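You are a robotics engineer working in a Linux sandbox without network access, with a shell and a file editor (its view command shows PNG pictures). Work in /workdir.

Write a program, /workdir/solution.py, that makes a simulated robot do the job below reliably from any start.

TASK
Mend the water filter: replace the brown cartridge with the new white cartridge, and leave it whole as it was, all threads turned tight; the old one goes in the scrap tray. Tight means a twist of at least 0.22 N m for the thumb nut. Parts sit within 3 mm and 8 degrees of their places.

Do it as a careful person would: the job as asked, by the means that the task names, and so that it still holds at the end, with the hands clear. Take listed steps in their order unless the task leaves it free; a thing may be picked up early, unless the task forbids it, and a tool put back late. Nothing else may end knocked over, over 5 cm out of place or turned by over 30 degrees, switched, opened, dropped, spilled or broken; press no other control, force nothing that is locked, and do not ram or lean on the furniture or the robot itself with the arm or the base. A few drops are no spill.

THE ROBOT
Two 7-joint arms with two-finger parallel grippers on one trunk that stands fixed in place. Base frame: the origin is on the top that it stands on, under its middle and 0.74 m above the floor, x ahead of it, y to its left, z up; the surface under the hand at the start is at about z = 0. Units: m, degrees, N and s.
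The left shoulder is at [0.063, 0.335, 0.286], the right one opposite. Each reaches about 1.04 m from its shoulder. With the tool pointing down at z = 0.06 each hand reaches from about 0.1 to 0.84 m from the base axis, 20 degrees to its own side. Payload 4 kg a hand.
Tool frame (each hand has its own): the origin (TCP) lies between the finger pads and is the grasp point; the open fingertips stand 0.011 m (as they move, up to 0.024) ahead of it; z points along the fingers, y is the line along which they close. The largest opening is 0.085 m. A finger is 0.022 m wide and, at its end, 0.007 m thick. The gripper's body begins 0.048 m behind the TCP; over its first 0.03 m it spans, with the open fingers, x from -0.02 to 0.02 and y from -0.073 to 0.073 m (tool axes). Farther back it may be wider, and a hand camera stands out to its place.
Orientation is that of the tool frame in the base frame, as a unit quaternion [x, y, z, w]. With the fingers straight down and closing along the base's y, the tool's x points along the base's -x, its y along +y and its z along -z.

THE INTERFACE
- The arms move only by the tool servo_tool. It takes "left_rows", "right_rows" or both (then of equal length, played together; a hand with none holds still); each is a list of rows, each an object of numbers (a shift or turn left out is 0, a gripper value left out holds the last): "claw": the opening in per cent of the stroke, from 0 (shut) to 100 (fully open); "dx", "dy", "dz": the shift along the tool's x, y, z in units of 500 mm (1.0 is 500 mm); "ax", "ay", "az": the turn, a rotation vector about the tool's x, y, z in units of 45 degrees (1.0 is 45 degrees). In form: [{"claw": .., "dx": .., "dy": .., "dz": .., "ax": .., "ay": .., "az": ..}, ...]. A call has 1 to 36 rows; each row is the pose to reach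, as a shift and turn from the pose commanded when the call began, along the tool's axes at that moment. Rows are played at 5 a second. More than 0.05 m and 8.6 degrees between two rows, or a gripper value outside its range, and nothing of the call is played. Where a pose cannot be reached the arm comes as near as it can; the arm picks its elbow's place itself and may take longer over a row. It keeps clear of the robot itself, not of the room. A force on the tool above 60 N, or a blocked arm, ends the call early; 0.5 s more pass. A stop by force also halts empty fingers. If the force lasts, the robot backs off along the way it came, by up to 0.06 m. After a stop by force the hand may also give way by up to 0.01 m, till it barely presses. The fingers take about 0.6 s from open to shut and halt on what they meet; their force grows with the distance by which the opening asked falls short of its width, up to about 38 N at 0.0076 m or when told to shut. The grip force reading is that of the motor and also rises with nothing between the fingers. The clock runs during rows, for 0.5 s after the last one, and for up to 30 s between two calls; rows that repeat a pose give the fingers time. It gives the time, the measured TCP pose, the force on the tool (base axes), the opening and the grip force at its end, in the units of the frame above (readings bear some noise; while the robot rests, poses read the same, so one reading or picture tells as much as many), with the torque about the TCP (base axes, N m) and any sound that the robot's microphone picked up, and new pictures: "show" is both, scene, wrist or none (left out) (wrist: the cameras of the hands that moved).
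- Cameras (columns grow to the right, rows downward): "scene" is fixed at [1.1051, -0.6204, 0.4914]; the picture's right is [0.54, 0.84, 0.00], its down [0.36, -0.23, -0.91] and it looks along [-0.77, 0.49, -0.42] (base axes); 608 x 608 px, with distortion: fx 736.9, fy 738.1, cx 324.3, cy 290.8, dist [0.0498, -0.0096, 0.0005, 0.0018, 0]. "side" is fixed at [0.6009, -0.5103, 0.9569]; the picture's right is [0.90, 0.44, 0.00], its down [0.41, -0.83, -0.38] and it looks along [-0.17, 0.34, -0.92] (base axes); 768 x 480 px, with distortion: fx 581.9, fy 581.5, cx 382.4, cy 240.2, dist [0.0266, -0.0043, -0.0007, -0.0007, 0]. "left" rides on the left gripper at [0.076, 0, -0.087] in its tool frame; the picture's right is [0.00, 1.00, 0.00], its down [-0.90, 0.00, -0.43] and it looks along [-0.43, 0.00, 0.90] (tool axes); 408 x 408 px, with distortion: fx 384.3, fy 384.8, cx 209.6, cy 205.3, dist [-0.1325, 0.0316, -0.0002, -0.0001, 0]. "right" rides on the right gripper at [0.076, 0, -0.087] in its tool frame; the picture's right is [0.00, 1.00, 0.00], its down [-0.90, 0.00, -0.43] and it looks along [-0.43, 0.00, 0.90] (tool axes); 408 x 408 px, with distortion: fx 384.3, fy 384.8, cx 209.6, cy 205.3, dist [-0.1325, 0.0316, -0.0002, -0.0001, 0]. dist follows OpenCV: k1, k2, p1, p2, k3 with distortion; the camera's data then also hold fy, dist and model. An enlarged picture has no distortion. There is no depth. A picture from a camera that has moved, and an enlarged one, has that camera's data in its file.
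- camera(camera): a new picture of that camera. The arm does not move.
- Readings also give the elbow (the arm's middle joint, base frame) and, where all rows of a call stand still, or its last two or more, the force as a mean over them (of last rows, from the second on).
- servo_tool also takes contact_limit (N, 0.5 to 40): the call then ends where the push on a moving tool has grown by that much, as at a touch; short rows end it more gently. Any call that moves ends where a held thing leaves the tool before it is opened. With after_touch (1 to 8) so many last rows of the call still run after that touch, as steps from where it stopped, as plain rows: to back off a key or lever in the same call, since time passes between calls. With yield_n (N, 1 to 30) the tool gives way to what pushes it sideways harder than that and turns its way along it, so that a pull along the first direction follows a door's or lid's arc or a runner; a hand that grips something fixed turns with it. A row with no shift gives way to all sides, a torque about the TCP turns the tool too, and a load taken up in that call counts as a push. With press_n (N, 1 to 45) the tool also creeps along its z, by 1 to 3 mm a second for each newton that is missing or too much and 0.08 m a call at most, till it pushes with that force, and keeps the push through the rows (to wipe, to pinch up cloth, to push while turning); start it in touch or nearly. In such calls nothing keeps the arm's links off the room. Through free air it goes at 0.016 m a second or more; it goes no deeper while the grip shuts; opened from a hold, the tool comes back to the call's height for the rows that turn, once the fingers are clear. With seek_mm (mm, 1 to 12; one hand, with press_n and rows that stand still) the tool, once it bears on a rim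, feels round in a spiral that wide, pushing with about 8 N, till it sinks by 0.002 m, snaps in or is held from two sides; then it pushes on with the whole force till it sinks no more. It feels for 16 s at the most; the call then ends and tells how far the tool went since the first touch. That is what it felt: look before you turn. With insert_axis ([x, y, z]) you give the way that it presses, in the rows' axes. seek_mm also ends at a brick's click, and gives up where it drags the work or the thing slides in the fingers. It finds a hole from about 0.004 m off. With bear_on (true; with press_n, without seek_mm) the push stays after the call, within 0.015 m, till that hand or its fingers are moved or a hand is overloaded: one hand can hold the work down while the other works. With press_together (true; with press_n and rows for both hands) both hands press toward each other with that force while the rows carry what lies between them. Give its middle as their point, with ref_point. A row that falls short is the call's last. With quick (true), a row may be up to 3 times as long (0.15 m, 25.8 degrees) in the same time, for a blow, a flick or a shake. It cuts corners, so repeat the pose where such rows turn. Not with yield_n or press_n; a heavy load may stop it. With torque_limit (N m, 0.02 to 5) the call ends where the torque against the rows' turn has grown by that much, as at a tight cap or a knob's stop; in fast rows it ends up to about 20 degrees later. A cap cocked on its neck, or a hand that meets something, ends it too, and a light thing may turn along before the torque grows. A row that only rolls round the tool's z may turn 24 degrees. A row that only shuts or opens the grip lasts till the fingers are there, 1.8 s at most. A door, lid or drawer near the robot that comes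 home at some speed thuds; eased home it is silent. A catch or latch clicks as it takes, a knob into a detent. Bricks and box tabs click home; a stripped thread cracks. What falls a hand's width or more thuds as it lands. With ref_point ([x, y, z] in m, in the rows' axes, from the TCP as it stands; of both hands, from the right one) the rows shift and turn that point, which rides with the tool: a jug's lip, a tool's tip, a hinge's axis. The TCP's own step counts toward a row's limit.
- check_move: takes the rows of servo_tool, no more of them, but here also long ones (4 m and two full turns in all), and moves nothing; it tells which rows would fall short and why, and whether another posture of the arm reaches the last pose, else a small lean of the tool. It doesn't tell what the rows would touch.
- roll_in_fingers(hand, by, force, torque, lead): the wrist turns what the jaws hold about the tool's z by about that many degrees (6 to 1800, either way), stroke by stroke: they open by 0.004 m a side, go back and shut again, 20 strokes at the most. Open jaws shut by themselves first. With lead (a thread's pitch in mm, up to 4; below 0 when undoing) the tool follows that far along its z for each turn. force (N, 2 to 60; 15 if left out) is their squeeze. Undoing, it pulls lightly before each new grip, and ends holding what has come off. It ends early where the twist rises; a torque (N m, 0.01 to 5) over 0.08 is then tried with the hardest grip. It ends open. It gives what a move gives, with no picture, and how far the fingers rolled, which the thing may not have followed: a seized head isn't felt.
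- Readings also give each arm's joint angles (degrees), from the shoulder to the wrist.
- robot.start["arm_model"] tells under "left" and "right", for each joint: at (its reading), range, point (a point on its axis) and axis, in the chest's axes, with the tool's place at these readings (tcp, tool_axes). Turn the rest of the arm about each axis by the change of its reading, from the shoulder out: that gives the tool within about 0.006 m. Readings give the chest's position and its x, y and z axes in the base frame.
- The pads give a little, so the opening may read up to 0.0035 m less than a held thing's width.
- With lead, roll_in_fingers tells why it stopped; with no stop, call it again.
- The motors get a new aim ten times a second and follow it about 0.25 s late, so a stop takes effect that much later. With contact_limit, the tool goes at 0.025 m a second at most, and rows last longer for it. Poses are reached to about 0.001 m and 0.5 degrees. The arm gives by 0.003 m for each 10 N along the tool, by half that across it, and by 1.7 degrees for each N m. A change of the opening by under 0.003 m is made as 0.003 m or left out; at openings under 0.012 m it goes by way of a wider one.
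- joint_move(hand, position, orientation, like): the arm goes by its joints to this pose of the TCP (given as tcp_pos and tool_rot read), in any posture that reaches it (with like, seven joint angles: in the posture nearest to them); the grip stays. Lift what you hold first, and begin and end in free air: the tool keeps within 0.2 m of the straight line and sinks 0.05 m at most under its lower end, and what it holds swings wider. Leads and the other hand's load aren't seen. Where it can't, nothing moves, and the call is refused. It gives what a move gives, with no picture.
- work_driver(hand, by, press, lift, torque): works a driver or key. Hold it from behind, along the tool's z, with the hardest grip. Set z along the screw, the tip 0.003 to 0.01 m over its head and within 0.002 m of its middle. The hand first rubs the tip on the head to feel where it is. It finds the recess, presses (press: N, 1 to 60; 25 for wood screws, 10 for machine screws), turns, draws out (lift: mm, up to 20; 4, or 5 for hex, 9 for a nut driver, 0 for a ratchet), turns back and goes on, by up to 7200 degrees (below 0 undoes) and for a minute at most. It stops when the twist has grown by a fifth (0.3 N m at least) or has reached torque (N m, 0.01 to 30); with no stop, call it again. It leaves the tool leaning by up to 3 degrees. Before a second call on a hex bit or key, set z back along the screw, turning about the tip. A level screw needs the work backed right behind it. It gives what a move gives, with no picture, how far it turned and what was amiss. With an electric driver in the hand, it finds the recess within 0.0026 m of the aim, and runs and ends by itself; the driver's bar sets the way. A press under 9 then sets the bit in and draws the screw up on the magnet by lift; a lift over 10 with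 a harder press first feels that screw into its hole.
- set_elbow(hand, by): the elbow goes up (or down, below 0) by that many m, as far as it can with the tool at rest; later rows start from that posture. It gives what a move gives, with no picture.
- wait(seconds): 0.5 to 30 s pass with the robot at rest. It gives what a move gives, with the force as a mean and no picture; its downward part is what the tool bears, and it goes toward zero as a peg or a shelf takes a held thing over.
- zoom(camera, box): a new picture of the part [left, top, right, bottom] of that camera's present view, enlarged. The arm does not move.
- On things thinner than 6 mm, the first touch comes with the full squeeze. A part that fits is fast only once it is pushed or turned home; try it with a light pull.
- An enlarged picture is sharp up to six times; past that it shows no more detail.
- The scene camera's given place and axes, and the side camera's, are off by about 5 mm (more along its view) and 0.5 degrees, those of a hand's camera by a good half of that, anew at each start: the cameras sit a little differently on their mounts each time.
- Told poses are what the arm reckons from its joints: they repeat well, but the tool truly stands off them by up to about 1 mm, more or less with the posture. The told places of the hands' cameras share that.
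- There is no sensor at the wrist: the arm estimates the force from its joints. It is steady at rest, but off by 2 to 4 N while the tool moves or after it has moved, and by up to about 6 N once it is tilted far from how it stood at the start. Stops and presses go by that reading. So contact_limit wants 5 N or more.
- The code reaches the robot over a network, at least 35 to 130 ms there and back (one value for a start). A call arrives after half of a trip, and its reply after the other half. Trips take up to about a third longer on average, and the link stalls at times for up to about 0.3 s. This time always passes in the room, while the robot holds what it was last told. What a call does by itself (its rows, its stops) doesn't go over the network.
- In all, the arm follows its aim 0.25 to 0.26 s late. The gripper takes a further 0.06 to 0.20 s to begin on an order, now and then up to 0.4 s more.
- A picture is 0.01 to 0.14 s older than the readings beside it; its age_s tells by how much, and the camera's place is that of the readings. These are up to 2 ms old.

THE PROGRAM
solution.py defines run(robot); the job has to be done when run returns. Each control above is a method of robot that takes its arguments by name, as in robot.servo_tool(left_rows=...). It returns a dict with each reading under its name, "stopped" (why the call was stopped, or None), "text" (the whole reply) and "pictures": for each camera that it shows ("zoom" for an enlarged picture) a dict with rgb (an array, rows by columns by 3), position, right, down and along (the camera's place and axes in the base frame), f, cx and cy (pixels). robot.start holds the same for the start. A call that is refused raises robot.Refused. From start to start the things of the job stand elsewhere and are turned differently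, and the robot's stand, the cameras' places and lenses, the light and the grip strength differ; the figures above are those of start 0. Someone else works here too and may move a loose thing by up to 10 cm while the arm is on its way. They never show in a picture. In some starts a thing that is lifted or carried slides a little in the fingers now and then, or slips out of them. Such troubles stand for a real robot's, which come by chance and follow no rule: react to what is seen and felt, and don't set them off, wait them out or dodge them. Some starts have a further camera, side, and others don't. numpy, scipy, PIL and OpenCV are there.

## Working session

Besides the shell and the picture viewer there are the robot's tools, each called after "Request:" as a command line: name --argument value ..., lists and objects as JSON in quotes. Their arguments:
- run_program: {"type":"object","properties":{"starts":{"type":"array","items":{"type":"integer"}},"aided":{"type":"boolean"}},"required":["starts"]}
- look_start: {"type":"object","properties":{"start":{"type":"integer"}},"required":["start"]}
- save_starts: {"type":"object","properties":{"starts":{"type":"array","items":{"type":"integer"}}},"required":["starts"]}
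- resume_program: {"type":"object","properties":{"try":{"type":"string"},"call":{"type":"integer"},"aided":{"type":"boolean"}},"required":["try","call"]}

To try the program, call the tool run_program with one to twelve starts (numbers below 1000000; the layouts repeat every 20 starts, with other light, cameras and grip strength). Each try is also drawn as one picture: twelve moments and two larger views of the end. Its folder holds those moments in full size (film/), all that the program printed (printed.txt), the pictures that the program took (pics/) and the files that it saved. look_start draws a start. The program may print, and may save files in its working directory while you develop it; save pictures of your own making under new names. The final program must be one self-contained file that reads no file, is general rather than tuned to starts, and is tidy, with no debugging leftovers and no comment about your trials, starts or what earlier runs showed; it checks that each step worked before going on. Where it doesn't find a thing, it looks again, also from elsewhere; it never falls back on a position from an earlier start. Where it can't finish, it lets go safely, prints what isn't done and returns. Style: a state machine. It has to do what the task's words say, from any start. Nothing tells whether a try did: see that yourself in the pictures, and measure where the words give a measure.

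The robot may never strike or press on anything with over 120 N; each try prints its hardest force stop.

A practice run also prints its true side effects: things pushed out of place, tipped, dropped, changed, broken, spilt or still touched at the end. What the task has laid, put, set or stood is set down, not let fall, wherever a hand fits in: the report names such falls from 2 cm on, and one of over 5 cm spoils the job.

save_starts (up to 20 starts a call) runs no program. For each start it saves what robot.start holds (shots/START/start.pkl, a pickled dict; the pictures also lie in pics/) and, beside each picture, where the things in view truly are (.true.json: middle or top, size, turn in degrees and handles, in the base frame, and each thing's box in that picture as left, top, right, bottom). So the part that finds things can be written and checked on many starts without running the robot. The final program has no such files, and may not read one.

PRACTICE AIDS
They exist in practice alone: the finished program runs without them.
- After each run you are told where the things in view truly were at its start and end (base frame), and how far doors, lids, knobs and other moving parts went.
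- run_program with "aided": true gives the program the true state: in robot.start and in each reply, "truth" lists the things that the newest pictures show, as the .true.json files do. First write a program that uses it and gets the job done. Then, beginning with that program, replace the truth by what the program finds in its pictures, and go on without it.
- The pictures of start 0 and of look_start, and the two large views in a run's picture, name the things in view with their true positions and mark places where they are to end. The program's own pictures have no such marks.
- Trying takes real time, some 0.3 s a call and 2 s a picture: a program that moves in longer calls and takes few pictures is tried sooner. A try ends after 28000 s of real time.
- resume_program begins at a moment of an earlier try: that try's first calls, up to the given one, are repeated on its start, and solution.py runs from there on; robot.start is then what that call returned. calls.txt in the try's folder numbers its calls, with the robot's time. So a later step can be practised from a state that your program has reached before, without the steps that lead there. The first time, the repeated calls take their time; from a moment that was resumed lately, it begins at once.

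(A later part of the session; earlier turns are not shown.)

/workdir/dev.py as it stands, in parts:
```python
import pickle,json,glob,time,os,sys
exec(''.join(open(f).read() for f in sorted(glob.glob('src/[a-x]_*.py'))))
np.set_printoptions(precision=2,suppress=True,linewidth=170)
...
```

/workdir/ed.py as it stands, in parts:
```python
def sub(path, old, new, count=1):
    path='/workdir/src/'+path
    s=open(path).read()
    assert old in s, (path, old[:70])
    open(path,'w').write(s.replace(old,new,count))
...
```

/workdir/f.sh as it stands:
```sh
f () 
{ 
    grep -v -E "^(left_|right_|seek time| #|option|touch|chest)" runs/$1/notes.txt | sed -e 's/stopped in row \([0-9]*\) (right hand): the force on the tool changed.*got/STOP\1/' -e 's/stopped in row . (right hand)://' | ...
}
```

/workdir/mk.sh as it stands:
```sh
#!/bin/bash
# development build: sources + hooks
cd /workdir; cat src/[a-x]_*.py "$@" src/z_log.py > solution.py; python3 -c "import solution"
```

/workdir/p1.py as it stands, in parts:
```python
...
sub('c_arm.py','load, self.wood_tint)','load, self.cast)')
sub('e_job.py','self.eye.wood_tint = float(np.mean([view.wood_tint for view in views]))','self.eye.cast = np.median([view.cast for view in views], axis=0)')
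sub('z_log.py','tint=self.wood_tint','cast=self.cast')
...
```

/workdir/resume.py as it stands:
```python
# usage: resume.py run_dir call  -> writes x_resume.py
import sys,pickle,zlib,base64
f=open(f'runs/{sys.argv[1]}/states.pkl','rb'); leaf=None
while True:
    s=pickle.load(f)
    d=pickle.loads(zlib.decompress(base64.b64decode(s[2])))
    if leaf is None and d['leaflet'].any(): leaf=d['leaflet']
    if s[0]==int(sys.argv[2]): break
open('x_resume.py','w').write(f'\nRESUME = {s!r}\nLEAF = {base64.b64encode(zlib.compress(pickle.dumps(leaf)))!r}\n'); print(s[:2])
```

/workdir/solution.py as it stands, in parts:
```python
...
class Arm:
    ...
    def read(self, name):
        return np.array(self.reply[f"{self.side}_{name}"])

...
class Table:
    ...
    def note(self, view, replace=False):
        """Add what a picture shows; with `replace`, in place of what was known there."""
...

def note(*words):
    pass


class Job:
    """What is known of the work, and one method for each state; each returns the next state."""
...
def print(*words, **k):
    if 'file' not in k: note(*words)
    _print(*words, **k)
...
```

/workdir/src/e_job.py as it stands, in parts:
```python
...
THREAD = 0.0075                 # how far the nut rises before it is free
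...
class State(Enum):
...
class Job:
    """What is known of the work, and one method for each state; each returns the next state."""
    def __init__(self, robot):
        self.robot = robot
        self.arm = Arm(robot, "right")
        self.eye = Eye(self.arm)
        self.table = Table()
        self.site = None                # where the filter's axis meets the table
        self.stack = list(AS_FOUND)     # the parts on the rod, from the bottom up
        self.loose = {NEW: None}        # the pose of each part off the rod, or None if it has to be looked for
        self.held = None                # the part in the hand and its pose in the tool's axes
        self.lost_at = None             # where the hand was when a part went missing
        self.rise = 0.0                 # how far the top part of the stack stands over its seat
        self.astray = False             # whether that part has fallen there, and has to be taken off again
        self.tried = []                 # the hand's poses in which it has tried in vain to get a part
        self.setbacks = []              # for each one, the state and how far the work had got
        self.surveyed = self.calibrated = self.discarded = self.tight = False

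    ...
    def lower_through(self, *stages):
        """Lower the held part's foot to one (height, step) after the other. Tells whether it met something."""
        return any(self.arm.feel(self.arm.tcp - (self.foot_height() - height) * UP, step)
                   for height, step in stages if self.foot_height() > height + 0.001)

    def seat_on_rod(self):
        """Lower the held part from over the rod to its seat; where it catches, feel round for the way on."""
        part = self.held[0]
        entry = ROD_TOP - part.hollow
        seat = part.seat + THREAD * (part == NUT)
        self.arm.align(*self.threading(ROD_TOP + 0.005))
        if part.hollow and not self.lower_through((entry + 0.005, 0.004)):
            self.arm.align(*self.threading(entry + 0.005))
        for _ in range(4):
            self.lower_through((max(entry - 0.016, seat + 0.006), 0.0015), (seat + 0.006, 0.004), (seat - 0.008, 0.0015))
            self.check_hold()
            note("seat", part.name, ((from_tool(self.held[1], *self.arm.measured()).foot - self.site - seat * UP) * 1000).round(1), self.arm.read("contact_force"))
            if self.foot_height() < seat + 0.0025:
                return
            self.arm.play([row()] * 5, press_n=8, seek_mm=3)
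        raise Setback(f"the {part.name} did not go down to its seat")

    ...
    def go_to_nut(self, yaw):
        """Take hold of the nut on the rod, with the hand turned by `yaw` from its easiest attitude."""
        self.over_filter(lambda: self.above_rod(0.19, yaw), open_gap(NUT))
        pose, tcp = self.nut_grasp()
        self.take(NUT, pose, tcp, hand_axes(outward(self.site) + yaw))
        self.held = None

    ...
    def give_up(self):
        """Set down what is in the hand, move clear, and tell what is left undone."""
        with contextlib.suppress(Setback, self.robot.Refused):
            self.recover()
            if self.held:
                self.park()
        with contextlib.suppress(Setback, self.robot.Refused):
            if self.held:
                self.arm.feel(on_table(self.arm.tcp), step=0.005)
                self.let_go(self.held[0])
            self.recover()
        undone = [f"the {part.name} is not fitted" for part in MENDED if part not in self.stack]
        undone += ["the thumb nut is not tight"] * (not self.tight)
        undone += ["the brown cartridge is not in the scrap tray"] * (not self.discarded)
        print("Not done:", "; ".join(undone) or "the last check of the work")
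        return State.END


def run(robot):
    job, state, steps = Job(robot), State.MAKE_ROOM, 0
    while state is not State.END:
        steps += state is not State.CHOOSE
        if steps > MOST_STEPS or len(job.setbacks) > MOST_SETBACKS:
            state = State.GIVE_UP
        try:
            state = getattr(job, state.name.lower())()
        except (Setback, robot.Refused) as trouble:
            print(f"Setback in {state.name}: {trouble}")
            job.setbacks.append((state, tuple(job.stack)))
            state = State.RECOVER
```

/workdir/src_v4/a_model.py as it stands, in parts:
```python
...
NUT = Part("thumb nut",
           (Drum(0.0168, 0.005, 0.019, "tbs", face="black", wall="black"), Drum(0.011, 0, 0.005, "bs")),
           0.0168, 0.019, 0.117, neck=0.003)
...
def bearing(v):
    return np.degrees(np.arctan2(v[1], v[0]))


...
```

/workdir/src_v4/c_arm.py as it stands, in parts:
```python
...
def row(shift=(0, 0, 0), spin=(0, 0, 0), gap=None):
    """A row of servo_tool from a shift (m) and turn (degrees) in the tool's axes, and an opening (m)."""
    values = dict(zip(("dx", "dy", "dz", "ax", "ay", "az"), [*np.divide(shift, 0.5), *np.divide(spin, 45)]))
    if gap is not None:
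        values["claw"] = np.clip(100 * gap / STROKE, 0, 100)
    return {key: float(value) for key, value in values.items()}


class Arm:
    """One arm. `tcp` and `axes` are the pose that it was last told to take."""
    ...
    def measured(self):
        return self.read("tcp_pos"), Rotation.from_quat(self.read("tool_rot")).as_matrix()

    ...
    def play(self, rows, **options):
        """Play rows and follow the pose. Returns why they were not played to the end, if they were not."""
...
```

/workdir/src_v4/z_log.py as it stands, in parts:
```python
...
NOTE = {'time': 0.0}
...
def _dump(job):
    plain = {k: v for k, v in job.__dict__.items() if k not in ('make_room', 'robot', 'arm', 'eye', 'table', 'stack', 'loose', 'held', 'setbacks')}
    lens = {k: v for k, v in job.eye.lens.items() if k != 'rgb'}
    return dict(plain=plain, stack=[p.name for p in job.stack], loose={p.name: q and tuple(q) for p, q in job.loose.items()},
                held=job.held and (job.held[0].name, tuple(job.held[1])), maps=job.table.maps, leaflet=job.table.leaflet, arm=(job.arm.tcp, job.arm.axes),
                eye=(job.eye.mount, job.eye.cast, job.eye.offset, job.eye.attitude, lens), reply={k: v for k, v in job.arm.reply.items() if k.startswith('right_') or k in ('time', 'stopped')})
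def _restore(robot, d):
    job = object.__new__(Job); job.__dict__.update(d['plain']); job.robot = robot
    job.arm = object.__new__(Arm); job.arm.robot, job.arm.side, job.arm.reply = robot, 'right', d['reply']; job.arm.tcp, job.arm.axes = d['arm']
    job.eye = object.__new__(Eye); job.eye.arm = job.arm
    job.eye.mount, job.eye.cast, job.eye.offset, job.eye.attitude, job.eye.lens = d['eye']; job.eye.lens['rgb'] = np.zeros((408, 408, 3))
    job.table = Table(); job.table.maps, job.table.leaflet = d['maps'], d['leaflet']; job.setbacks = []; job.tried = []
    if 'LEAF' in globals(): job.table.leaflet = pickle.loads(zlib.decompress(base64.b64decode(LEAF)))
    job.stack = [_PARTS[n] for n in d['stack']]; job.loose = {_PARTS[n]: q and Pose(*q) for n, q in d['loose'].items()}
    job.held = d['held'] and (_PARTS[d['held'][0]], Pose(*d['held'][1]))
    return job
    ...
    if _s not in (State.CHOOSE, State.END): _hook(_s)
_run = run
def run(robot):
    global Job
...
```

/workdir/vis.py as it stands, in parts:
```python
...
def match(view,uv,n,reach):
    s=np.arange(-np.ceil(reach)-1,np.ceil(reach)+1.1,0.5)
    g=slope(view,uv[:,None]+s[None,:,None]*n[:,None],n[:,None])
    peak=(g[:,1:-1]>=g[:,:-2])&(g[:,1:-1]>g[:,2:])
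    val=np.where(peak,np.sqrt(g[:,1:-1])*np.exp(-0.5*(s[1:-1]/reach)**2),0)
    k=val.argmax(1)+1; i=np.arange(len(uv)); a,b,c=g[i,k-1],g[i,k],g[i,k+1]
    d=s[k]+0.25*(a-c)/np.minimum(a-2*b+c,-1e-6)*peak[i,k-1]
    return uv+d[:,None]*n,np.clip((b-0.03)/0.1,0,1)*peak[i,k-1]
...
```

Request:
resume_program --try "025_start181" --call 338 --aided true

```text
start 181: the program ran to its end; ended at 661 s after 76 calls; force stops 0; side effects: none; picture: runs/029_start181/film.png
truly, at the start (base frame, m): filter base middle [0.5, -0.208, 0.065], turned -41.0 degrees; white cartridge middle [0.722, -0.104, 0.048], turned 136.0 degrees; sealing collar middle [0.499, -0.215, 0.105], turned -41.0 degrees; filter housing middle [0.499, -0.215, 0.07], turned -41.0 degrees; thumb nut middle [0.499, -0.215, 0.127], turned -41.0 degrees; brown cartridge middle [0.499, -0.215, 0.06], turned -41.0 degrees; scrap top [0.287, -0.079, 0.004], turned 6.0 degrees; filter leaflet middle [0.533, 0.112, 0.133], turned 0.0 degrees; scrap tray middle [0.287, -0.079, 0.015], turned 6.0 degrees
truly, at the end (base frame, m): filter base middle [0.5, -0.208, 0.065], turned -41.0 degrees; white cartridge middle [0.498, -0.215, 0.06], turned 82.0 degrees; sealing collar middle [0.499, -0.215, 0.105], turned 85.0 degrees; filter housing middle [0.622, -0.11, 0.048], turned -34.0 degrees; thumb nut middle [0.345, -0.249, 0.01], turned -89.0 degrees; brown cartridge middle [0.278, -0.08, 0.042], turned -6.0 degrees; scrap top [0.287, -0.079, 0.004], turned 6.0 degrees; scrap tray middle [0.287, -0.079, 0.015], turned 6.0 degrees; filter leaflet middle [0.533, 0.112, 0.133], turned 0.0 degrees; small blue board middle [0.765, -0.114, 0.005], turned 1.0 degrees; teal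 shorts middle [0.524, 0.322, 0.031], its own corners (two of the hem, then the upper outer ends) [[0.491, 0.269, 0.001], [0.591, 0.23, 0.001], [0.593, 0.406, 0.001], [0.462, 0.349, 0.002]], the middle of its top edge [0.439, 0.407, 0.001], 20% lying open
Not done: the housing is not fitted; the thumb nut is not fitted; the thumb nut is not tight
```

```bash
cd /workdir && . ./f.sh; f 029_start181 | head -70
```

```text
[0] FETCH call 338 #0
[0] NUDGE call 338 #0
loose sealing collar [ 556.8 -236.8   29.2] [0. 0. 1.] 1.00 1.00 1.00 #1
nudge from [-0.2 -0.   4. ] #1
nudge to [ -0.2 -40.    2. ] #1
[574] FIND call 350 #1
search sealing collar [ 0.565 -0.26   0.02 ] 0.91 1.00 0.98 1.00 1.00 #3
[578] FETCH call 354 #3
loose sealing collar [ 563.4 -261.3   18.3] [-0.94  0.34  0.  ] 0.99 1.00 1.00 #4
hold sealing collar [-14.    0.3  26.8] slant 59.9 was [-14.2  -0.   26.6] 59.9 1.00 #5
[597] PARK call 368 #5
hold sealing collar [-14.    0.3  26.9] slant 59.7 was [-14.    0.3  26.8] 59.9 1.00 #7
[615] FETCH call 378 #7
loose sealing collar [ 664.1 -276.8    7.2] [0. 0. 1.] 1.00 1.00 1.00 #8
hold sealing collar [ 1.5  0.1 25.3] slant -0.2 was [ 1.2 -0.  26. ] -0.1 1.00 #9
[635] FIT call 393 #9
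filter 1 [ 497.9 -214.1   -0.1] 0.87 0.96 #10
tip [ 0.7 -0.3 -0. ] 0.96 #11
hold sealing collar [ 1.4  0.1 25.4] slant -0.2 was [ 1.5  0.1 25.3] -0.2 0.99 #12
hold sealing collar [ 1.3  0.1 25.4] slant 0.1 was [ 1.4  0.1 25.4] -0.2 0.94 #13
seat sealing collar [-0.   0.2  0.5] [-2.2 -0.8 -0.5] #13
on rod sealing collar [-0.   0.1  0.3] 0.98 1.00 1.00 #14
[656] GIVE_UP call 410 #14
[656] RECOVER call 410 #14
[658] RECOVER call 412 #14
Not done: the housing is not fitted; the thumb nut is not fitted; the thumb nut is not tight #14
```

```bash
cd /workdir && rm -rf src_v4 && cp -r src src_v4 && echo 'DEV_STEPS, DEV_SETBACKS, TIME_LIMIT = 70, 10, 1700' > x1.py; ./mk.sh x1.py
```

```text
(no output)
```

Request:
run_program --starts '[201,203,205,206,207,208,211,212,215,216,218,219]' --aided true

```text
start 201: the program ran to its end; ended at 763 s after 427 calls; force stops 0; side effects: none; picture: runs/030_start201/film.png
truly, at the start (base frame, m): filter base middle [0.5, -0.207, 0.065], turned -41.0 degrees; white cartridge middle [0.722, -0.104, 0.048], turned 136.0 degrees; sealing collar middle [0.499, -0.215, 0.105], turned -41.0 degrees; filter housing middle [0.499, -0.215, 0.07], turned -41.0 degrees; thumb nut middle [0.499, -0.215, 0.127], turned -41.0 degrees; brown cartridge middle [0.499, -0.215, 0.06], turned -41.0 degrees; scrap top [0.287, -0.079, 0.004], turned 6.0 degrees; filter leaflet middle [0.533, 0.112, 0.133], turned 0.0 degrees; scrap tray middle [0.287, -0.079, 0.015], turned 6.0 degrees
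truly, at the end (base frame, m): filter base middle [0.5, -0.208, 0.065], turned -41.0 degrees; white cartridge middle [0.499, -0.214, 0.06], turned 132.0 degrees; sealing collar middle [0.499, -0.215, 0.105], turned -42.0 degrees; filter housing middle [0.498, -0.215, 0.07], turned -41.0 degrees; thumb nut middle [0.499, -0.215, 0.127], turned -108.0 degrees; brown cartridge middle [0.268, -0.082, 0.042], turned -5.0 degrees; scrap top [0.287, -0.079, 0.004], turned 6.0 degrees; scrap tray middle [0.287, -0.079, 0.015], turned 6.0 degrees; filter leaflet middle [0.533, 0.112, 0.133], turned 0.0 degrees; teal shorts middle [0.524, 0.322, 0.031], its own corners (two of the hem, then the upper outer ends) [[0.491, 0.269, 0.001], [0.591, 0.23, 0.001], [0.593, 0.406, 0.001], [0.462, 0.349, 0.002]], the middle of its top edge [0.439, 0.407, 0.001], 20% lying open
Done: the white cartridge is in, the thumb nut is tight and the brown cartridge is in the scrap tray.

start 203: the program ran to its end; ended at 781 s after 439 calls; force stops 0; side effects: none; picture: runs/030_start203/film.png
truly, at the start (base frame, m): filter base middle [0.427, -0.168, 0.065], turned -58.0 degrees; white cartridge middle [0.715, -0.255, 0.019], turned 180.0 degrees; sealing collar middle [0.423, -0.175, 0.105], turned -58.0 degrees; filter housing middle [0.423, -0.175, 0.07], turned -58.0 degrees; thumb nut middle [0.423, -0.175, 0.127], turned -58.0 degrees; brown cartridge middle [0.423, -0.175, 0.06], turned -58.0 degrees; scrap top [0.194, -0.164, 0.004], turned -11.0 degrees; filter leaflet middle [0.43, 0.065, 0.133], turned 0.0 degrees; teal shorts middle [0.424, 0.272, 0.031], its own corners (two of the hem, then the upper outer ends) [[0.391, 0.219, 0.001],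 [0.491, 0.18, 0.001], [0.493, 0.356, 0.001], [0.362, 0.299, 0.002]], the middle of its top edge [0.339, 0.357, 0.001], 20% lying open
truly, at the end (base frame, m): filter base middle [0.427, -0.169, 0.065], turned -58.0 degrees; white cartridge middle [0.424, -0.176, 0.06], turned 158.0 degrees; sealing collar middle [0.424, -0.175, 0.105], turned -57.0 degrees; filter housing middle [0.424, -0.175, 0.07], turned -29.0 degrees; thumb nut middle [0.424, -0.175, 0.127], turned -136.0 degrees; brown cartridge middle [0.215, -0.162, 0.042], turned 90.0 degrees; scrap top [0.194, -0.164, 0.004], turned -11.0 degrees; filter leaflet middle [0.43, 0.065, 0.133], turned 0.0 degrees; scrap tray middle [0.194, -0.164, 0.015], turned -11.0 degrees; teal shorts middle [0.424, 0.272, 0.031], its own corners (two of the hem, then the upper outer ends) [[0.391, 0.219, 0.001], [0.491, 0.18, 0.001], [0.493, 0.356, 0.001], [0.362, 0.299, 0.002]], the middle of its top edge [0.339, 0.357, 0.001], 20% lying open
Done: the white cartridge is in, the thumb nut is tight and the brown cartridge is in the scrap tray.

start 205: the program ran to its end; ended at 769 s after 429 calls; force stops 0; side effects: none; picture: runs/030_start205/film.png
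truly, at the start (base frame, m): filter base middle [0.552, -0.089, 0.065], turned -4.0 degrees; white cartridge middle [0.738, -0.102, 0.048], turned -10.0 degrees; sealing collar middle [0.555, -0.096, 0.105], turned -4.0 degrees; filter housing middle [0.555, -0.096, 0.07], turned -4.0 degrees; thumb nut middle [0.555, -0.096, 0.127], turned -4.0 degrees; brown cartridge middle [0.555, -0.096, 0.06], turned -4.0 degrees; scrap top [0.314, -0.126, 0.004], turned 30.0 degrees; filter leaflet middle [0.504, 0.108, 0.133], turned 1.0 degrees; teal shorts middle [0.524, 0.322, 0.031], its own corners (two of the hem, then the upper outer ends) [[0.491, 0.269, 0.001], [0.591, 0.23, 0.001], [0.593, 0.406, 0.001], [0.462, 0.349, 0.002]], the middle of its top edge [0.439, 0.407, 0.001], 20% lying open; scrap tray middle [0.314, -0.126, 0.015], turned 30.0 degrees; drip hose middle [0.83, 0.078, 0.003]
truly, at the end (base frame, m): filter base middle [0.552, -0.089, 0.065], turned -4.0 degrees; white cartridge middle [0.555, -0.096, 0.06], turned 6.0 degrees; sealing collar middle [0.555, -0.095, 0.105], turned 5.0 degrees; filter housing middle [0.555, -0.095, 0.07], turned -5.0 degrees; thumb nut middle [0.555, -0.095, 0.127], turned 31.0 degrees; brown cartridge middle [0.324, -0.123, 0.042], turned 8.0 degrees; scrap top [0.314, -0.126, 0.004], turned 30.0 degrees; scrap tray middle [0.314, -0.126, 0.015], turned 30.0 degrees; filter leaflet middle [0.504, 0.108, 0.133], turned 1.0 degrees; teal shorts middle [0.524, 0.322, 0.031], its own corners (two of the hem, then the upper outer ends) [[0.491, 0.269, 0.001], [0.591, 0.23, 0.001], [0.593, 0.406, 0.001], [0.462, 0.349, 0.002]], the middle of its top edge [0.439, 0.407, 0.001], 20% lying open
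Setback in FETCH: the fingers missed the thumb nut
Done: the white cartridge is in, the thumb nut is tight and the brown cartridge is in the scrap tray.

start 206: the program ran to its end; ended at 773 s after 431 calls; force stops 0; side effects: none; picture: runs/030_start206/film.png
truly, at the start (base frame, m): filter base middle [0.51, -0.152, 0.065], turned -5.0 degrees; white cartridge middle [0.766, -0.157, 0.048], turned 176.0 degrees; sealing collar middle [0.514, -0.158, 0.105], turned -5.0 degrees; filter housing middle [0.514, -0.158, 0.07], turned -5.0 degrees; thumb nut middle [0.514, -0.158, 0.127], turned -5.0 degrees; brown cartridge middle [0.514, -0.158, 0.06], turned -5.0 degrees; scrap top [0.227, -0.135, 0.004], turned -18.0 degrees; filter leaflet middle [0.459, 0.107, 0.133], turned -1.0 degrees
truly, at the end (base frame, m): filter base middle [0.51, -0.152, 0.065], turned -5.0 degrees; white cartridge middle [0.514, -0.159, 0.06], turned -177.0 degrees; sealing collar middle [0.515, -0.159, 0.105], turned -4.0 degrees; filter housing middle [0.514, -0.158, 0.07], turned -5.0 degrees; thumb nut middle [0.514, -0.159, 0.127], turned -72.0 degrees; brown cartridge middle [0.232, -0.136, 0.042], turned 23.0 degrees; scrap top [0.227, -0.135, 0.004], turned -18.0 degrees; scrap tray middle [0.227, -0.135, 0.015], turned -18.0 degrees; filter leaflet middle [0.459, 0.107, 0.133], turned -1.0 degrees; teal shorts middle [0.474, 0.322, 0.031], its own corners (two of the hem, then the upper outer ends) [[0.441, 0.269, 0.001], [0.541, 0.23, 0.001], [0.543, 0.406, 0.001], [0.412, 0.349, 0.002]], the middle of its top edge [0.389, 0.407, 0.001], 20% lying open
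Done: the white cartridge is in, the thumb nut is tight and the brown cartridge is in the scrap tray.

start 207: the program ran to its end; ended at 735 s after 424 calls; force stops 0; side effects: none; picture: runs/030_start207/film.png
truly, at the start (base frame, m): filter base middle [0.481, -0.128, 0.065], turned -30.0 degrees; white cartridge middle [0.79, -0.208, 0.02], turned 176.0 degrees; sealing collar middle [0.482, -0.135, 0.105], turned -30.0 degrees; filter housing middle [0.482, -0.135, 0.07], turned -30.0 degrees; thumb nut middle [0.482, -0.135, 0.127], turned -30.0 degrees; brown cartridge middle [0.482, -0.135, 0.06], turned -30.0 degrees; scrap top [0.256, -0.14, 0.004], turned 7.0 degrees; filter leaflet middle [0.474, 0.105, 0.133], turned -3.0 degrees; scrap tray middle [0.256, -0.14, 0.015], turned 7.0 degrees; teal shorts middle [0.474, 0.322, 0.031], its own corners (two of the hem, then the upper outer ends) [[0.441, 0.269, 0.001], [0.541, 0.23, 0.001], [0.543, 0.406, 0.001], [0.412, 0.349, 0.002]], the middle of its top edge [0.389, 0.407, 0.001], 20% lying open
truly, at the end (base frame, m): filter base middle [0.481, -0.128, 0.065], turned -31.0 degrees; white cartridge middle [0.481, -0.135, 0.06], turned -8.0 degrees; sealing collar middle [0.481, -0.136, 0.105], turned -31.0 degrees; filter housing middle [0.481, -0.136, 0.07], turned -30.0 degrees; thumb nut middle [0.481, -0.135, 0.127], turned -105.0 degrees; brown cartridge middle [0.256, -0.141, 0.042], turned -12.0 degrees; scrap top [0.256, -0.14, 0.004], turned 7.0 degrees; scrap tray middle [0.256, -0.14, 0.015], turned 7.0 degrees; filter leaflet middle [0.474, 0.105, 0.133], turned -3.0 degrees; teal shorts middle [0.474, 0.322, 0.031], its own corners (two of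 the hem, then the upper outer ends) [[0.441, 0.269, 0.001], [0.541, 0.23, 0.001], [0.543, 0.406, 0.001], [0.412, 0.349, 0.002]], the middle of its top edge [0.389, 0.407, 0.001], 20% lying open
Done: the white cartridge is in, the thumb nut is tight and the brown cartridge is in the scrap tray.

start 208: the program ran to its end; ended at 780 s after 441 calls; force stops 0; side effects: none; picture: runs/030_start208/film.png
truly, at the start (base frame, m): filter base middle [0.562, -0.262, 0.065], turned -48.0 degrees; white cartridge middle [0.873, -0.232, 0.02], turned 19.0 degrees; sealing collar middle [0.56, -0.269, 0.105], turned -48.0 degrees; filter housing middle [0.56, -0.269, 0.07], turned -48.0 degrees; thumb nut middle [0.56, -0.269, 0.127], turned -48.0 degrees; brown cartridge middle [0.56, -0.269, 0.06], turned -48.0 degrees; scrap top [0.296, -0.199, 0.004], turned -26.0 degrees; filter leaflet middle [0.53, 0.065, 0.133], turned 0.0 degrees; scrap tray middle [0.296, -0.199, 0.015], turned -26.0 degrees
truly, at the end (base frame, m): filter base middle [0.562, -0.262, 0.065], turned -48.0 degrees; white cartridge middle [0.56, -0.269, 0.06], turned 76.0 degrees; sealing collar middle [0.56, -0.27, 0.105], turned -47.0 degrees; filter housing middle [0.559, -0.27, 0.07], turned -48.0 degrees; thumb nut middle [0.56, -0.269, 0.127], turned -122.0 degrees; brown cartridge middle [0.288, -0.193, 0.042], turned -23.0 degrees; scrap top [0.296, -0.199, 0.004], turned -26.0 degrees; scrap tray middle [0.296, -0.199, 0.015], turned -26.0 degrees; filter leaflet middle [0.53, 0.065, 0.133], turned 0.0 degrees; teal shorts middle [0.524, 0.272, 0.031], its own corners (two of the hem, then the upper outer ends) [[0.491, 0.219, 0.001], [0.591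, 0.18, 0.001], [0.593, 0.356, 0.001], [0.462, 0.299, 0.002]], the middle of its top edge [0.439, 0.357, 0.001], 20% lying open
Done: the white cartridge is in, the thumb nut is tight and the brown cartridge is in the scrap tray.

start 211: the program ran to its end; ended at 715 s after 427 calls; force stops 0; side effects: none; picture: runs/030_start211/film.png
truly, at the start (base frame, m): filter base middle [0.505, -0.195, 0.065], turned 58.0 degrees; white cartridge middle [0.748, -0.139, 0.048], turned 128.0 degrees; sealing collar middle [0.512, -0.195, 0.105], turned 58.0 degrees; filter housing middle [0.512, -0.195, 0.07], turned 58.0 degrees; thumb nut middle [0.512, -0.195, 0.127], turned 58.0 degrees; brown cartridge middle [0.512, -0.195, 0.06], turned 58.0 degrees; scrap top [0.23, -0.09, 0.004], turned -9.0 degrees; filter leaflet middle [0.474, 0.104, 0.133], turned -2.0 degrees; small blue board middle [0.746, -0.088, 0.005], turned -3.0 degrees; drip hose middle [0.78, 0.025, 0.003]; drip hose middle [0.78, 0.078, 0.003]; scrap tray middle [0.23, -0.09, 0.015], turned -9.0 degrees; teal shorts middle [0.474, 0.322, 0.031], its own corners (two of the hem, then the upper outer ends) [[0.441, 0.269, 0.001], [0.541, 0.23, 0.001], [0.543, 0.406, 0.001], [0.412, 0.349, 0.002]], the middle of its top edge [0.389, 0.407, 0.001], 20% lying open; hose connector middle [0.874, 0.008, 0.007], turned -89.0 degrees
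truly, at the end (base frame, m): filter base middle [0.506, -0.195, 0.065], turned 58.0 degrees; white cartridge middle [0.513, -0.195, 0.06], turned 129.0 degrees; sealing collar middle [0.513, -0.195, 0.105], turned 59.0 degrees; filter housing middle [0.513, -0.195, 0.07], turned 58.0 degrees; thumb nut middle [0.513, -0.195, 0.127], turned 107.0 degrees; brown cartridge middle [0.236, -0.093, 0.042], turned 95.0 degrees; scrap top [0.23, -0.09, 0.004], turned -9.0 degrees; scrap tray middle [0.23, -0.09, 0.015], turned -9.0 degrees; filter leaflet middle [0.474, 0.104, 0.133], turned -2.0 degrees; teal shorts middle [0.474, 0.322, 0.031], its own corners (two of the hem, then the upper outer ends) [[0.441, 0.269, 0.001], [0.541, 0.23, 0.001], [0.543, 0.406, 0.001], [0.412, 0.349, 0.002]], the middle of its top edge [0.389, 0.407, 0.001], 20% lying open
Done: the white cartridge is in, the thumb nut is tight and the brown cartridge is in the scrap tray.

start 212: the program ran to its end; ended at 727 s after 424 calls; force stops 0; side effects: none; picture: runs/030_start212/film.png
truly, at the start (base frame, m): filter base middle [0.508, -0.193, 0.065], turned -5.0 degrees; white cartridge middle [0.764, -0.101, 0.048], turned 115.0 degrees; sealing collar middle [0.512, -0.2, 0.105], turned -5.0 degrees; filter housing middle [0.512, -0.2, 0.07], turned -5.0 degrees; thumb nut middle [0.512, -0.2, 0.127], turned -5.0 degrees; brown cartridge middle [0.512, -0.2, 0.06], turned -5.0 degrees; scrap top [0.232, -0.138, 0.004], turned 11.0 degrees; filter leaflet middle [0.48, 0.115, 0.133], turned 0.0 degrees
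truly, at the end (base frame, m): filter base middle [0.509, -0.193, 0.065], turned -5.0 degrees; white cartridge middle [0.512, -0.2, 0.06], turned 114.0 degrees; sealing collar middle [0.512, -0.2, 0.105], turned -5.0 degrees; filter housing middle [0.512, -0.199, 0.07], turned 5.0 degrees; thumb nut middle [0.512, -0.2, 0.127], turned -77.0 degrees; brown cartridge middle [0.239, -0.135, 0.042], turned 26.0 degrees; scrap top [0.232, -0.138, 0.004], turned 11.0 degrees; scrap tray middle [0.232, -0.138, 0.015], turned 11.0 degrees; filter leaflet middle [0.48, 0.115, 0.133], turned 0.0 degrees; teal shorts middle [0.474, 0.322, 0.031], its own corners (two of the hem, then the upper outer ends) [[0.441, 0.269, 0.001], [0.541, 0.23, 0.001], [0.543, 0.406, 0.001], [0.412, 0.349, 0.002]], the middle of its top edge [0.389, 0.407, 0.001], 20% lying open
Done: the white cartridge is in, the thumb nut is tight and the brown cartridge is in the scrap tray.

start 215: the program ran to its end; ended at 659 s after 395 calls; force stops 0; side effects: none; picture: runs/030_start215/film.png
truly, at the start (base frame, m): filter base middle [0.499, -0.142, 0.065], turned -1.0 degrees; white cartridge middle [0.703, -0.158, 0.048], turned -71.0 degrees; sealing collar middle [0.502, -0.148, 0.105], turned -1.0 degrees; filter housing middle [0.502, -0.148, 0.07], turned -1.0 degrees; thumb nut middle [0.502, -0.148, 0.127], turned -1.0 degrees; brown cartridge middle [0.502, -0.148, 0.06], turned -1.0 degrees; scrap top [0.232, -0.094, 0.004], turned -3.0 degrees; filter leaflet middle [0.48, 0.115, 0.133], turned 0.0 degrees; scrap tray middle [0.232, -0.094, 0.015], turned -3.0 degrees; teal shorts middle [0.474, 0.322, 0.031], its own corners (two of the hem, then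 the upper outer ends) [[0.441, 0.269, 0.001], [0.541, 0.23, 0.001], [0.543, 0.406, 0.001], [0.412, 0.349, 0.002]], the middle of its top edge [0.389, 0.407, 0.001], 20% lying open
truly, at the end (base frame, m): filter base middle [0.499, -0.142, 0.065], turned -1.0 degrees; white cartridge middle [0.502, -0.148, 0.06], turned -64.0 degrees; sealing collar middle [0.502, -0.148, 0.105], turned 15.0 degrees; filter housing middle [0.502, -0.148, 0.07], turned -4.0 degrees; thumb nut middle [0.502, -0.148, 0.127], turned -72.0 degrees; brown cartridge middle [0.217, -0.096, 0.042], turned 38.0 degrees; scrap top [0.232, -0.094, 0.004], turned -3.0 degrees; scrap tray middle [0.232, -0.094, 0.015], turned -3.0 degrees; filter leaflet middle [0.48, 0.115, 0.133], turned 0.0 degrees; teal shorts middle [0.474, 0.322, 0.031], its own corners (two of the hem, then the upper outer ends) [[0.441, 0.269, 0.001], [0.541, 0.23, 0.001], [0.543, 0.406, 0.001], [0.412, 0.349, 0.002]], the middle of its top edge [0.389, 0.407, 0.001], 20% lying open
Setback in PARK: stopped in row 5 (right hand): the held thing left the tool; the commanded pose is now the measured one
Done: the white cartridge is in, the thumb nut is tight and the brown cartridge is in the scrap tray.

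start 216: the program ran to its end; ended at 695 s after 398 calls; force stops 0; side effects: none; picture: runs/030_start216/film.png
truly, at the start (base frame, m): filter base middle [0.466, -0.208, 0.065], turned 46.0 degrees; white cartridge middle [0.687, -0.084, 0.048], turned -170.0 degrees; sealing collar middle [0.473, -0.21, 0.105], turned 46.0 degrees; filter housing middle [0.473, -0.21, 0.07], turned 46.0 degrees; thumb nut middle [0.473, -0.21, 0.127], turned 46.0 degrees; brown cartridge middle [0.473, -0.21, 0.06], turned 46.0 degrees; scrap top [0.23, -0.135, 0.004], turned -4.0 degrees; filter leaflet middle [0.48, 0.065, 0.133], turned 0.0 degrees
truly, at the end (base frame, m): filter base middle [0.466, -0.208, 0.065], turned 46.0 degrees; white cartridge middle [0.473, -0.209, 0.06], turned -176.0 degrees; sealing collar middle [0.473, -0.21, 0.105], turned 46.0 degrees; filter housing middle [0.472, -0.209, 0.07], turned 45.0 degrees; thumb nut middle [0.473, -0.21, 0.127], turned -26.0 degrees; brown cartridge middle [0.231, -0.133, 0.042], turned 79.0 degrees; scrap top [0.23, -0.135, 0.004], turned -4.0 degrees; scrap tray middle [0.23, -0.135, 0.015], turned -4.0 degrees; filter leaflet middle [0.48, 0.065, 0.133], turned 0.0 degrees; teal shorts middle [0.474, 0.272, 0.031], its own corners (two of the hem, then the upper outer ends) [[0.441, 0.219, 0.001], [0.541, 0.18, 0.001], [0.543, 0.356, 0.001], [0.412, 0.299, 0.002]], the middle of its top edge [0.389, 0.357, 0.001], 20% lying open
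Done: the white cartridge is in, the thumb nut is tight and the brown cartridge is in the scrap tray.

start 218: the program ran to its end; ended at 747 s after 450 calls; force stops 0; side effects: none; picture: runs/030_start218/film.png
truly, at the start (base frame, m): filter base middle [0.513, -0.15, 0.065], turned 65.0 degrees; white cartridge middle [0.76, -0.064, 0.048], turned 161.0 degrees; sealing collar middle [0.52, -0.149, 0.105], turned 65.0 degrees; filter housing middle [0.52, -0.149, 0.07], turned 65.0 degrees; thumb nut middle [0.52, -0.149, 0.127], turned 65.0 degrees; brown cartridge middle [0.52, -0.149, 0.06], turned 65.0 degrees; scrap top [0.249, -0.118, 0.004], turned -4.0 degrees; filter leaflet middle [0.469, 0.107, 0.133], turned -2.0 degrees; drip hose middle [0.78, 0.078, 0.003]; drip hose middle [0.78, 0.025, 0.003]; teal shorts middle [0.474, 0.322, 0.031], its own corners (two of the hem, then the upper outer ends) [[0.441, 0.269, 0.001], [0.541, 0.23, 0.001], [0.543, 0.406, 0.001], [0.412, 0.349, 0.002]], the middle of its top edge [0.389, 0.407, 0.001], 20% lying open; small blue board middle [0.722, -0.111, 0.005], turned 13.0 degrees; scrap tray middle [0.249, -0.118, 0.015], turned -4.0 degrees
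truly, at the end (base frame, m): filter base middle [0.513, -0.15, 0.065], turned 65.0 degrees; white cartridge middle [0.519, -0.15, 0.06], turned 160.0 degrees; sealing collar middle [0.519, -0.15, 0.105], turned 70.0 degrees; filter housing middle [0.52, -0.15, 0.07], turned 65.0 degrees; thumb nut middle [0.52, -0.149, 0.127], turned 107.0 degrees; brown cartridge middle [0.264, -0.12, 0.042], turned 89.0 degrees; scrap top [0.249, -0.118, 0.004], turned -4.0 degrees; scrap tray middle [0.249, -0.118, 0.015], turned -4.0 degrees; filter leaflet middle [0.469, 0.107, 0.133], turned -2.0 degrees; teal shorts middle [0.474, 0.322, 0.031], its own corners (two of the hem, then the upper outer ends) [[0.441, 0.269, 0.001], [0.541, 0.23, 0.001], [0.543, 0.406, 0.001], [0.412, 0.349, 0.002]], the middle of its top edge [0.389, 0.407, 0.001], 20% lying open
Setback in FETCH: the fingers missed the sealing collar
Done: the white cartridge is in, the thumb nut is tight and the brown cartridge is in the scrap tray.

start 219: the program ran to its end; ended at 708 s after 403 calls; force stops 0; side effects: none; picture: runs/030_start219/film.png
truly, at the start (base frame, m): filter base middle [0.407, -0.178, 0.065], turned 28.0 degrees; white cartridge middle [0.658, -0.191, 0.048], turned -19.0 degrees; sealing collar middle [0.413, -0.182, 0.105], turned 28.0 degrees; filter housing middle [0.413, -0.182, 0.07], turned 28.0 degrees; thumb nut middle [0.413, -0.182, 0.127], turned 28.0 degrees; brown cartridge middle [0.413, -0.182, 0.06], turned 28.0 degrees; scrap top [0.141, -0.139, 0.004], turned 29.0 degrees; filter leaflet middle [0.38, 0.065, 0.133], turned 0.0 degrees; drip hose middle [0.68, 0.028, 0.003]; drip hose middle [0.68, -0.025, 0.003]; small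 blue board middle [0.618, -0.138, 0.005], turned 8.0 degrees; hose connector middle [0.774, 0.045, 0.007], turned 89.0 degrees; hose connector middle [0.774, 0.011, 0.007], turned -89.0 degrees; hose connector middle [0.774, -0.008, 0.007], turned 89.0 degrees; hose connector middle [0.774, -0.042, 0.007], turned -89.0 degrees; teal shorts middle [0.374, 0.272, 0.031], its own corners (two of the hem, then the upper outer ends) [[0.341, 0.219, 0.001], [0.441, 0.18, 0.001], [0.443, 0.356, 0.001], [0.312, 0.299, 0.002]], the middle of its top edge [0.289, 0.357, 0.001], 20% lying open
truly, at the end (base frame, m): filter base middle [0.407, -0.178, 0.065], turned 28.0 degrees; white cartridge middle [0.414, -0.181, 0.06], turned -20.0 degrees; sealing collar middle [0.413, -0.181, 0.105], turned 29.0 degrees; filter housing middle [0.413, -0.182, 0.07], turned 8.0 degrees; thumb nut middle [0.413, -0.182, 0.127], turned -43.0 degrees; brown cartridge middle [0.156, -0.115, 0.042], turned 132.0 degrees; scrap top [0.141, -0.139, 0.004], turned 29.0 degrees; scrap tray middle [0.141, -0.139, 0.015], turned 29.0 degrees; filter leaflet middle [0.38, 0.065, 0.133], turned 0.0 degrees; teal shorts middle [0.374, 0.272, 0.031], its own corners (two of the hem, then the upper outer ends) [[0.341, 0.219, 0.001], [0.441, 0.18, 0.001], [0.443, 0.356, 0.001], [0.312, 0.299, 0.002]], the middle of its top edge [0.289, 0.357, 0.001], 20% lying open
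Done: the white cartridge is in, the thumb nut is tight and the brown cartridge is in the scrap tray.
```

```bash
cd /workdir && . ./f.sh; for s in 201 203 205 206 207 208 211 212 215 216 218 219; do echo "== $s: $(f 030_start$s | grep -E '^\[' | awk '{print $2}' | cut -c1-4 | tr '\n' ' ')"; f 030_start$s | grep -E "stopped|short|met|Setback|unwind" | grep -v "torque asked\|sank and" | tail -n +2; done; f 030_start215 | grep -B6 -A12 "Setback"
```

```text
== 201: MAKE SURV CALI FIND UNSC PARK TAKE PARK TAKE PARK TAKE DISC FETC PARK FETC FIT FETC FIT FETC FIT FETC FIT STAR SCRE TIGH INSP 
== 203: MAKE SURV CALI FIND UNSC PARK TAKE PARK TAKE PARK TAKE DISC FETC PARK FETC FIT FETC FIT FETC FIT FETC FIT STAR SCRE TIGH INSP 
unwind [143.9 -71.2 101.   28.1  10.1 101.7  83.4] #28
== 205: MAKE SURV CALI FIND UNSC PARK TAKE PARK TAKE PARK TAKE DISC FETC PARK FETC FIT FETC FIT FETC FIT FETC RECO FIND FETC FIT STAR SCRE TIGH INSP 
Setback in FETCH: the fingers missed the thumb nut #54
   stopped: stopped in row 10 (right hand): the torque grew by the amount asked; the commanded pose is now the measured on #63
== 206: MAKE SURV CALI FIND UNSC PARK TAKE PARK TAKE PARK TAKE DISC FETC PARK FETC FIT FETC FIT FETC FIT FETC FIT STAR SCRE TIGH INSP 
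== 207: MAKE SURV CALI FIND UNSC PARK TAKE PARK TAKE PARK TAKE DISC FETC PARK FETC FIT FETC FIT FETC FIT FETC FIT STAR SCRE TIGH INSP 
== 208: MAKE SURV CALI FIND UNSC PARK TAKE PARK TAKE PARK TAKE DISC FETC PARK FETC PARK FETC FIT FETC FIT FETC FIT FETC FIT STAR SCRE TIGH INSP 
== 211: MAKE SURV CALI FIND UNSC PARK TAKE PARK TAKE PARK TAKE DISC FETC PARK FETC FIT FETC FIT FETC FIT FETC FIT STAR SCRE TIGH INSP 
== 212: MAKE SURV CALI FIND UNSC PARK TAKE PARK TAKE PARK TAKE DISC FETC PARK FETC FIT FETC FIT FETC FIT FETC FIT STAR SCRE TIGH INSP 
== 215: MAKE SURV CALI FIND UNSC PARK TAKE PARK TAKE PARK RECO FIND TAKE DISC FETC FIT FETC FIT FETC FIT FETC FIT STAR SCRE TIGH INSP 
   stopped:  the held thing left the tool; the commanded pose is now the measured one #21
Setback in PARK:  the held thing left the tool; the commanded pose is now the measured one #21
== 216: MAKE SURV CALI FIND UNSC PARK TAKE PARK TAKE PARK TAKE DISC FETC FIT FETC FIT FETC FIT FETC FIT STAR SCRE TIGH INSP 
== 218: MAKE SURV CALI FIND UNSC PARK TAKE PARK TAKE PARK TAKE DISC FETC PARK FETC FIT FETC RECO FIND FETC FIT FETC FIT FETC FIT STAR SCRE TIGH INSP 
Setback in FETCH: the fingers missed the sealing collar #40
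== 219: MAKE SURV CALI FIND UNSC PARK TAKE PARK TAKE PARK TAKE DISC FETC FIT FETC FIT FETC FIT FETC FIT STAR SCRE TIGH INSP 
filter 2 [ 501.6 -148.5   -0. ] 0.86 1.00 #20
pull True 6.5 0.0 #20
weight [ 1.3 -0.8 -1.3] #20
hold sealing collar [ 1.2  0.  23.6] slant -0.1 was [ 0.7 -0.  24.2] -0.1 1.00 #21
[277] PARK call 160 #21
   stopped:  the held thing left the tool; the commanded pose is now the measured one #21
Setback in PARK:  the held thing left the tool; the commanded pose is now the measured one #21
[279] RECOVER call 162 #21
[280] FIND call 163 #21
search sealing collar [ 0.51  -0.311  0.009] 0.84 1.00 0.97 1.00 1.00 #23
[282] TAKE_OFF call 166 #23
filter 1 [ 501.7 -148.5    0.2] 0.83 1.00 #24
pull True 7.1 0.0 #24
weight [ 0.1 -0.8 -2.6] #24
hold brown cartridge [-2.  -0.1 69.6] slant 1.5 was [-0.3 -0.  69.4] 0.2 0.99 #25
[302] DISCARD call 179 #25
hold brown cartridge [ 0.3 -0.  68.8] slant -0.1 was [-2.  -0.1 69.6] 1.5 0.99 #27
[314] FETCH call 188 #27
loose white cartridge [ 702.7 -158.1   48.3] [0. 0. 1.] 0.96 1.00 1.00 #28
```

```bash
cd /workdir && cat > final.py <<'E'
# builds the tidy solution.py from the sources
import glob,re,ast
s=''.join(open(f).read() for f in sorted(glob.glob('src/[a-x]_*.py')))
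s=s.replace('def note(*words):\n    pass\n\n\n','')
s=''.join(l for l in s.splitlines(True) if not re.match(r'\s*note\(',l))
s=s.rstrip()+'\n'
ast.parse(s)
open('solution.py','w').write(s)
print(len(s.splitlines()),'lines; too long:',[i+1 for i,l in enumerate(s.splitlines()) if len(l)>120])
E
python3 final.py; python3 -m pyflakes solution.py 2>&1 | head; python3 -m pycodestyle --max-line-length=120 solution.py 2>&1 | head; grep -n "note(" solution.py
```

```text
1789 lines; too long: [1453]
python3.13: No module named pyflakes
python3.13: No module named pycodestyle
820:            self.note(view)
825:    def note(self, view, replace=False):
1199:            self.table.note(view)
1256:            self.table.note(self.look(), replace=True)
1391:            self.table.note(self.look(), replace=True)
```

```bash
cd /workdir && grep -h "^screw" runs/030_start201/notes.txt runs/030_start205/notes.txt | cut -c1-520; sed -n 1453p solution.py; grep -n "INSPECT" runs/030_start219/notes.txt; tail -5 runs/030_start219/calls.txt | cut -c1-200
```

```text
screw 360 ['fingers rolled: 360.0'] #62
screw 360 ['fingers rolled: 11.0'] #62
screw 30 ['fingers rolled: 1.0'] #62
screw 360 ['fingers rolled: 360.0'] #63
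screw 360 ['fingers rolled: 360.0'] #63
screw 360 ['fingers rolled: 11.0'] #63
screw 30 ['fingers rolled: 1.0'] #63
            self.lower_through((max(entry - 0.016, seat + 0.006), 0.0015), (seat + 0.006, 0.004), (seat - 0.008, 0.0015))
108:[696] INSPECT call 396 #56
399 703.2 s servo_tool
400 703.3 s zoom
401 706.0 s servo_tool
402 706.1 s camera
403 707.8 s zoom
```

View /workdir/runs/030_start215/film.png

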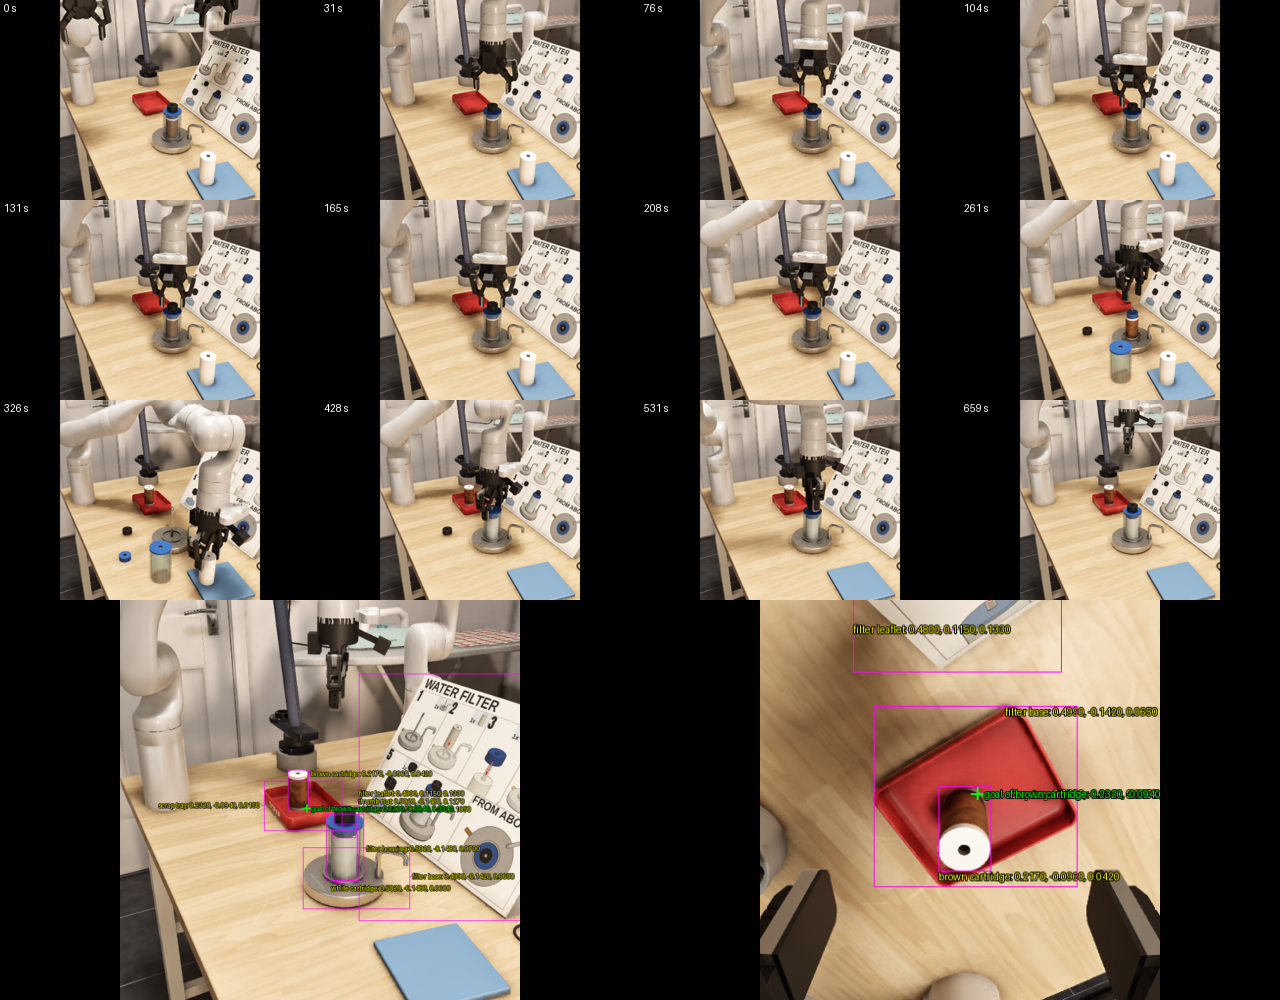

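```bash
cd /workdir && cat > /tmp/e.py <<'E'
import sys; sys.path.insert(0,'/workdir')
from ed import *
sub('e_job.py','''            self.lower_through((max(entry - 0.016, seat + 0.006), 0.0015), (seat + 0.006, 0.004), (seat - 0.008, 0.0015))
''','''            self.lower_through((max(entry - 0.016, near), 0.0015), (near, 0.004), (seat - 0.008, 0.0015))
''')
sub('e_job.py','''        seat = part.seat + THREAD * (part == NUT)
''','''        seat = part.seat + THREAD * (part == NUT)
        near = seat + 0.006
''')
sub('e_job.py','''        self.robot = robot
        self.arm = Arm(robot, "right")
''','''        self.robot = robot
        self.troubles = (Setback, robot.Refused, ValueError, cv2.error)     # the last two: a picture made no sense
        self.arm = Arm(robot, "right")
''')
sub('e_job.py','with contextlib.suppress(Setback, self.robot.Refused):','with contextlib.suppress(*self.troubles):',2)
sub('e_job.py','except (Setback, robot.Refused) as trouble:','except job.troubles as trouble:')
sub('z_log.py',"'held', 'setbacks')}","'held', 'setbacks', 'troubles')}")
sub('z_log.py',"job.setbacks = []; job.tried = []","job.setbacks = []; job.tried = []; job.troubles = (Setback, robot.Refused)")
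sub('z_log.py',"_run = run\n","""_init0 = Job.__init__
def _init1(self, robot):
    _init0(self, robot); self.troubles = (Setback, robot.Refused)
Job.__init__ = _init1
_run = run
""")
E
python3 /tmp/e.py
cat > x2.py <<'E'
def _inspect(self):
    self.go_to_nut(0)
    def turned():
        self.robot.camera(camera='right')
        return {t['name'][:9]: t.get('turn', t.get('turned', t.get('turn_deg'))) for t in NOTE['truth'] if t['name'] in ('thumb nut', 'filter base')} or NOTE['truth'][0]
    self.arm.play([row()] * 4); t0 = self.arm.read('torque')[2]
    print('start', t0, turned(), [t for t in NOTE['truth'] if t['name'] == 'thumb nut'])
    for sign, stop in ((-1, 0.3), (1, 0.6)):
        for i in range(12):
            self.arm.play([row(spin=(0, 0, -sign * 0.6))] * 5)
            t = self.arm.read('torque')[2] - t0
            print('cw' if sign < 0 else 'ccw', i, round(t, 3), round(bearing(self.arm.measured()[1][:, 0]), 2), turned())
            if -sign * t > stop: break
    return State.END
Job.inspect = _inspect
E
python3 resume.py 030_start219 396; ./mk.sh x_resume.py x2.py
```

```text
(396, 'INSPECT')
```

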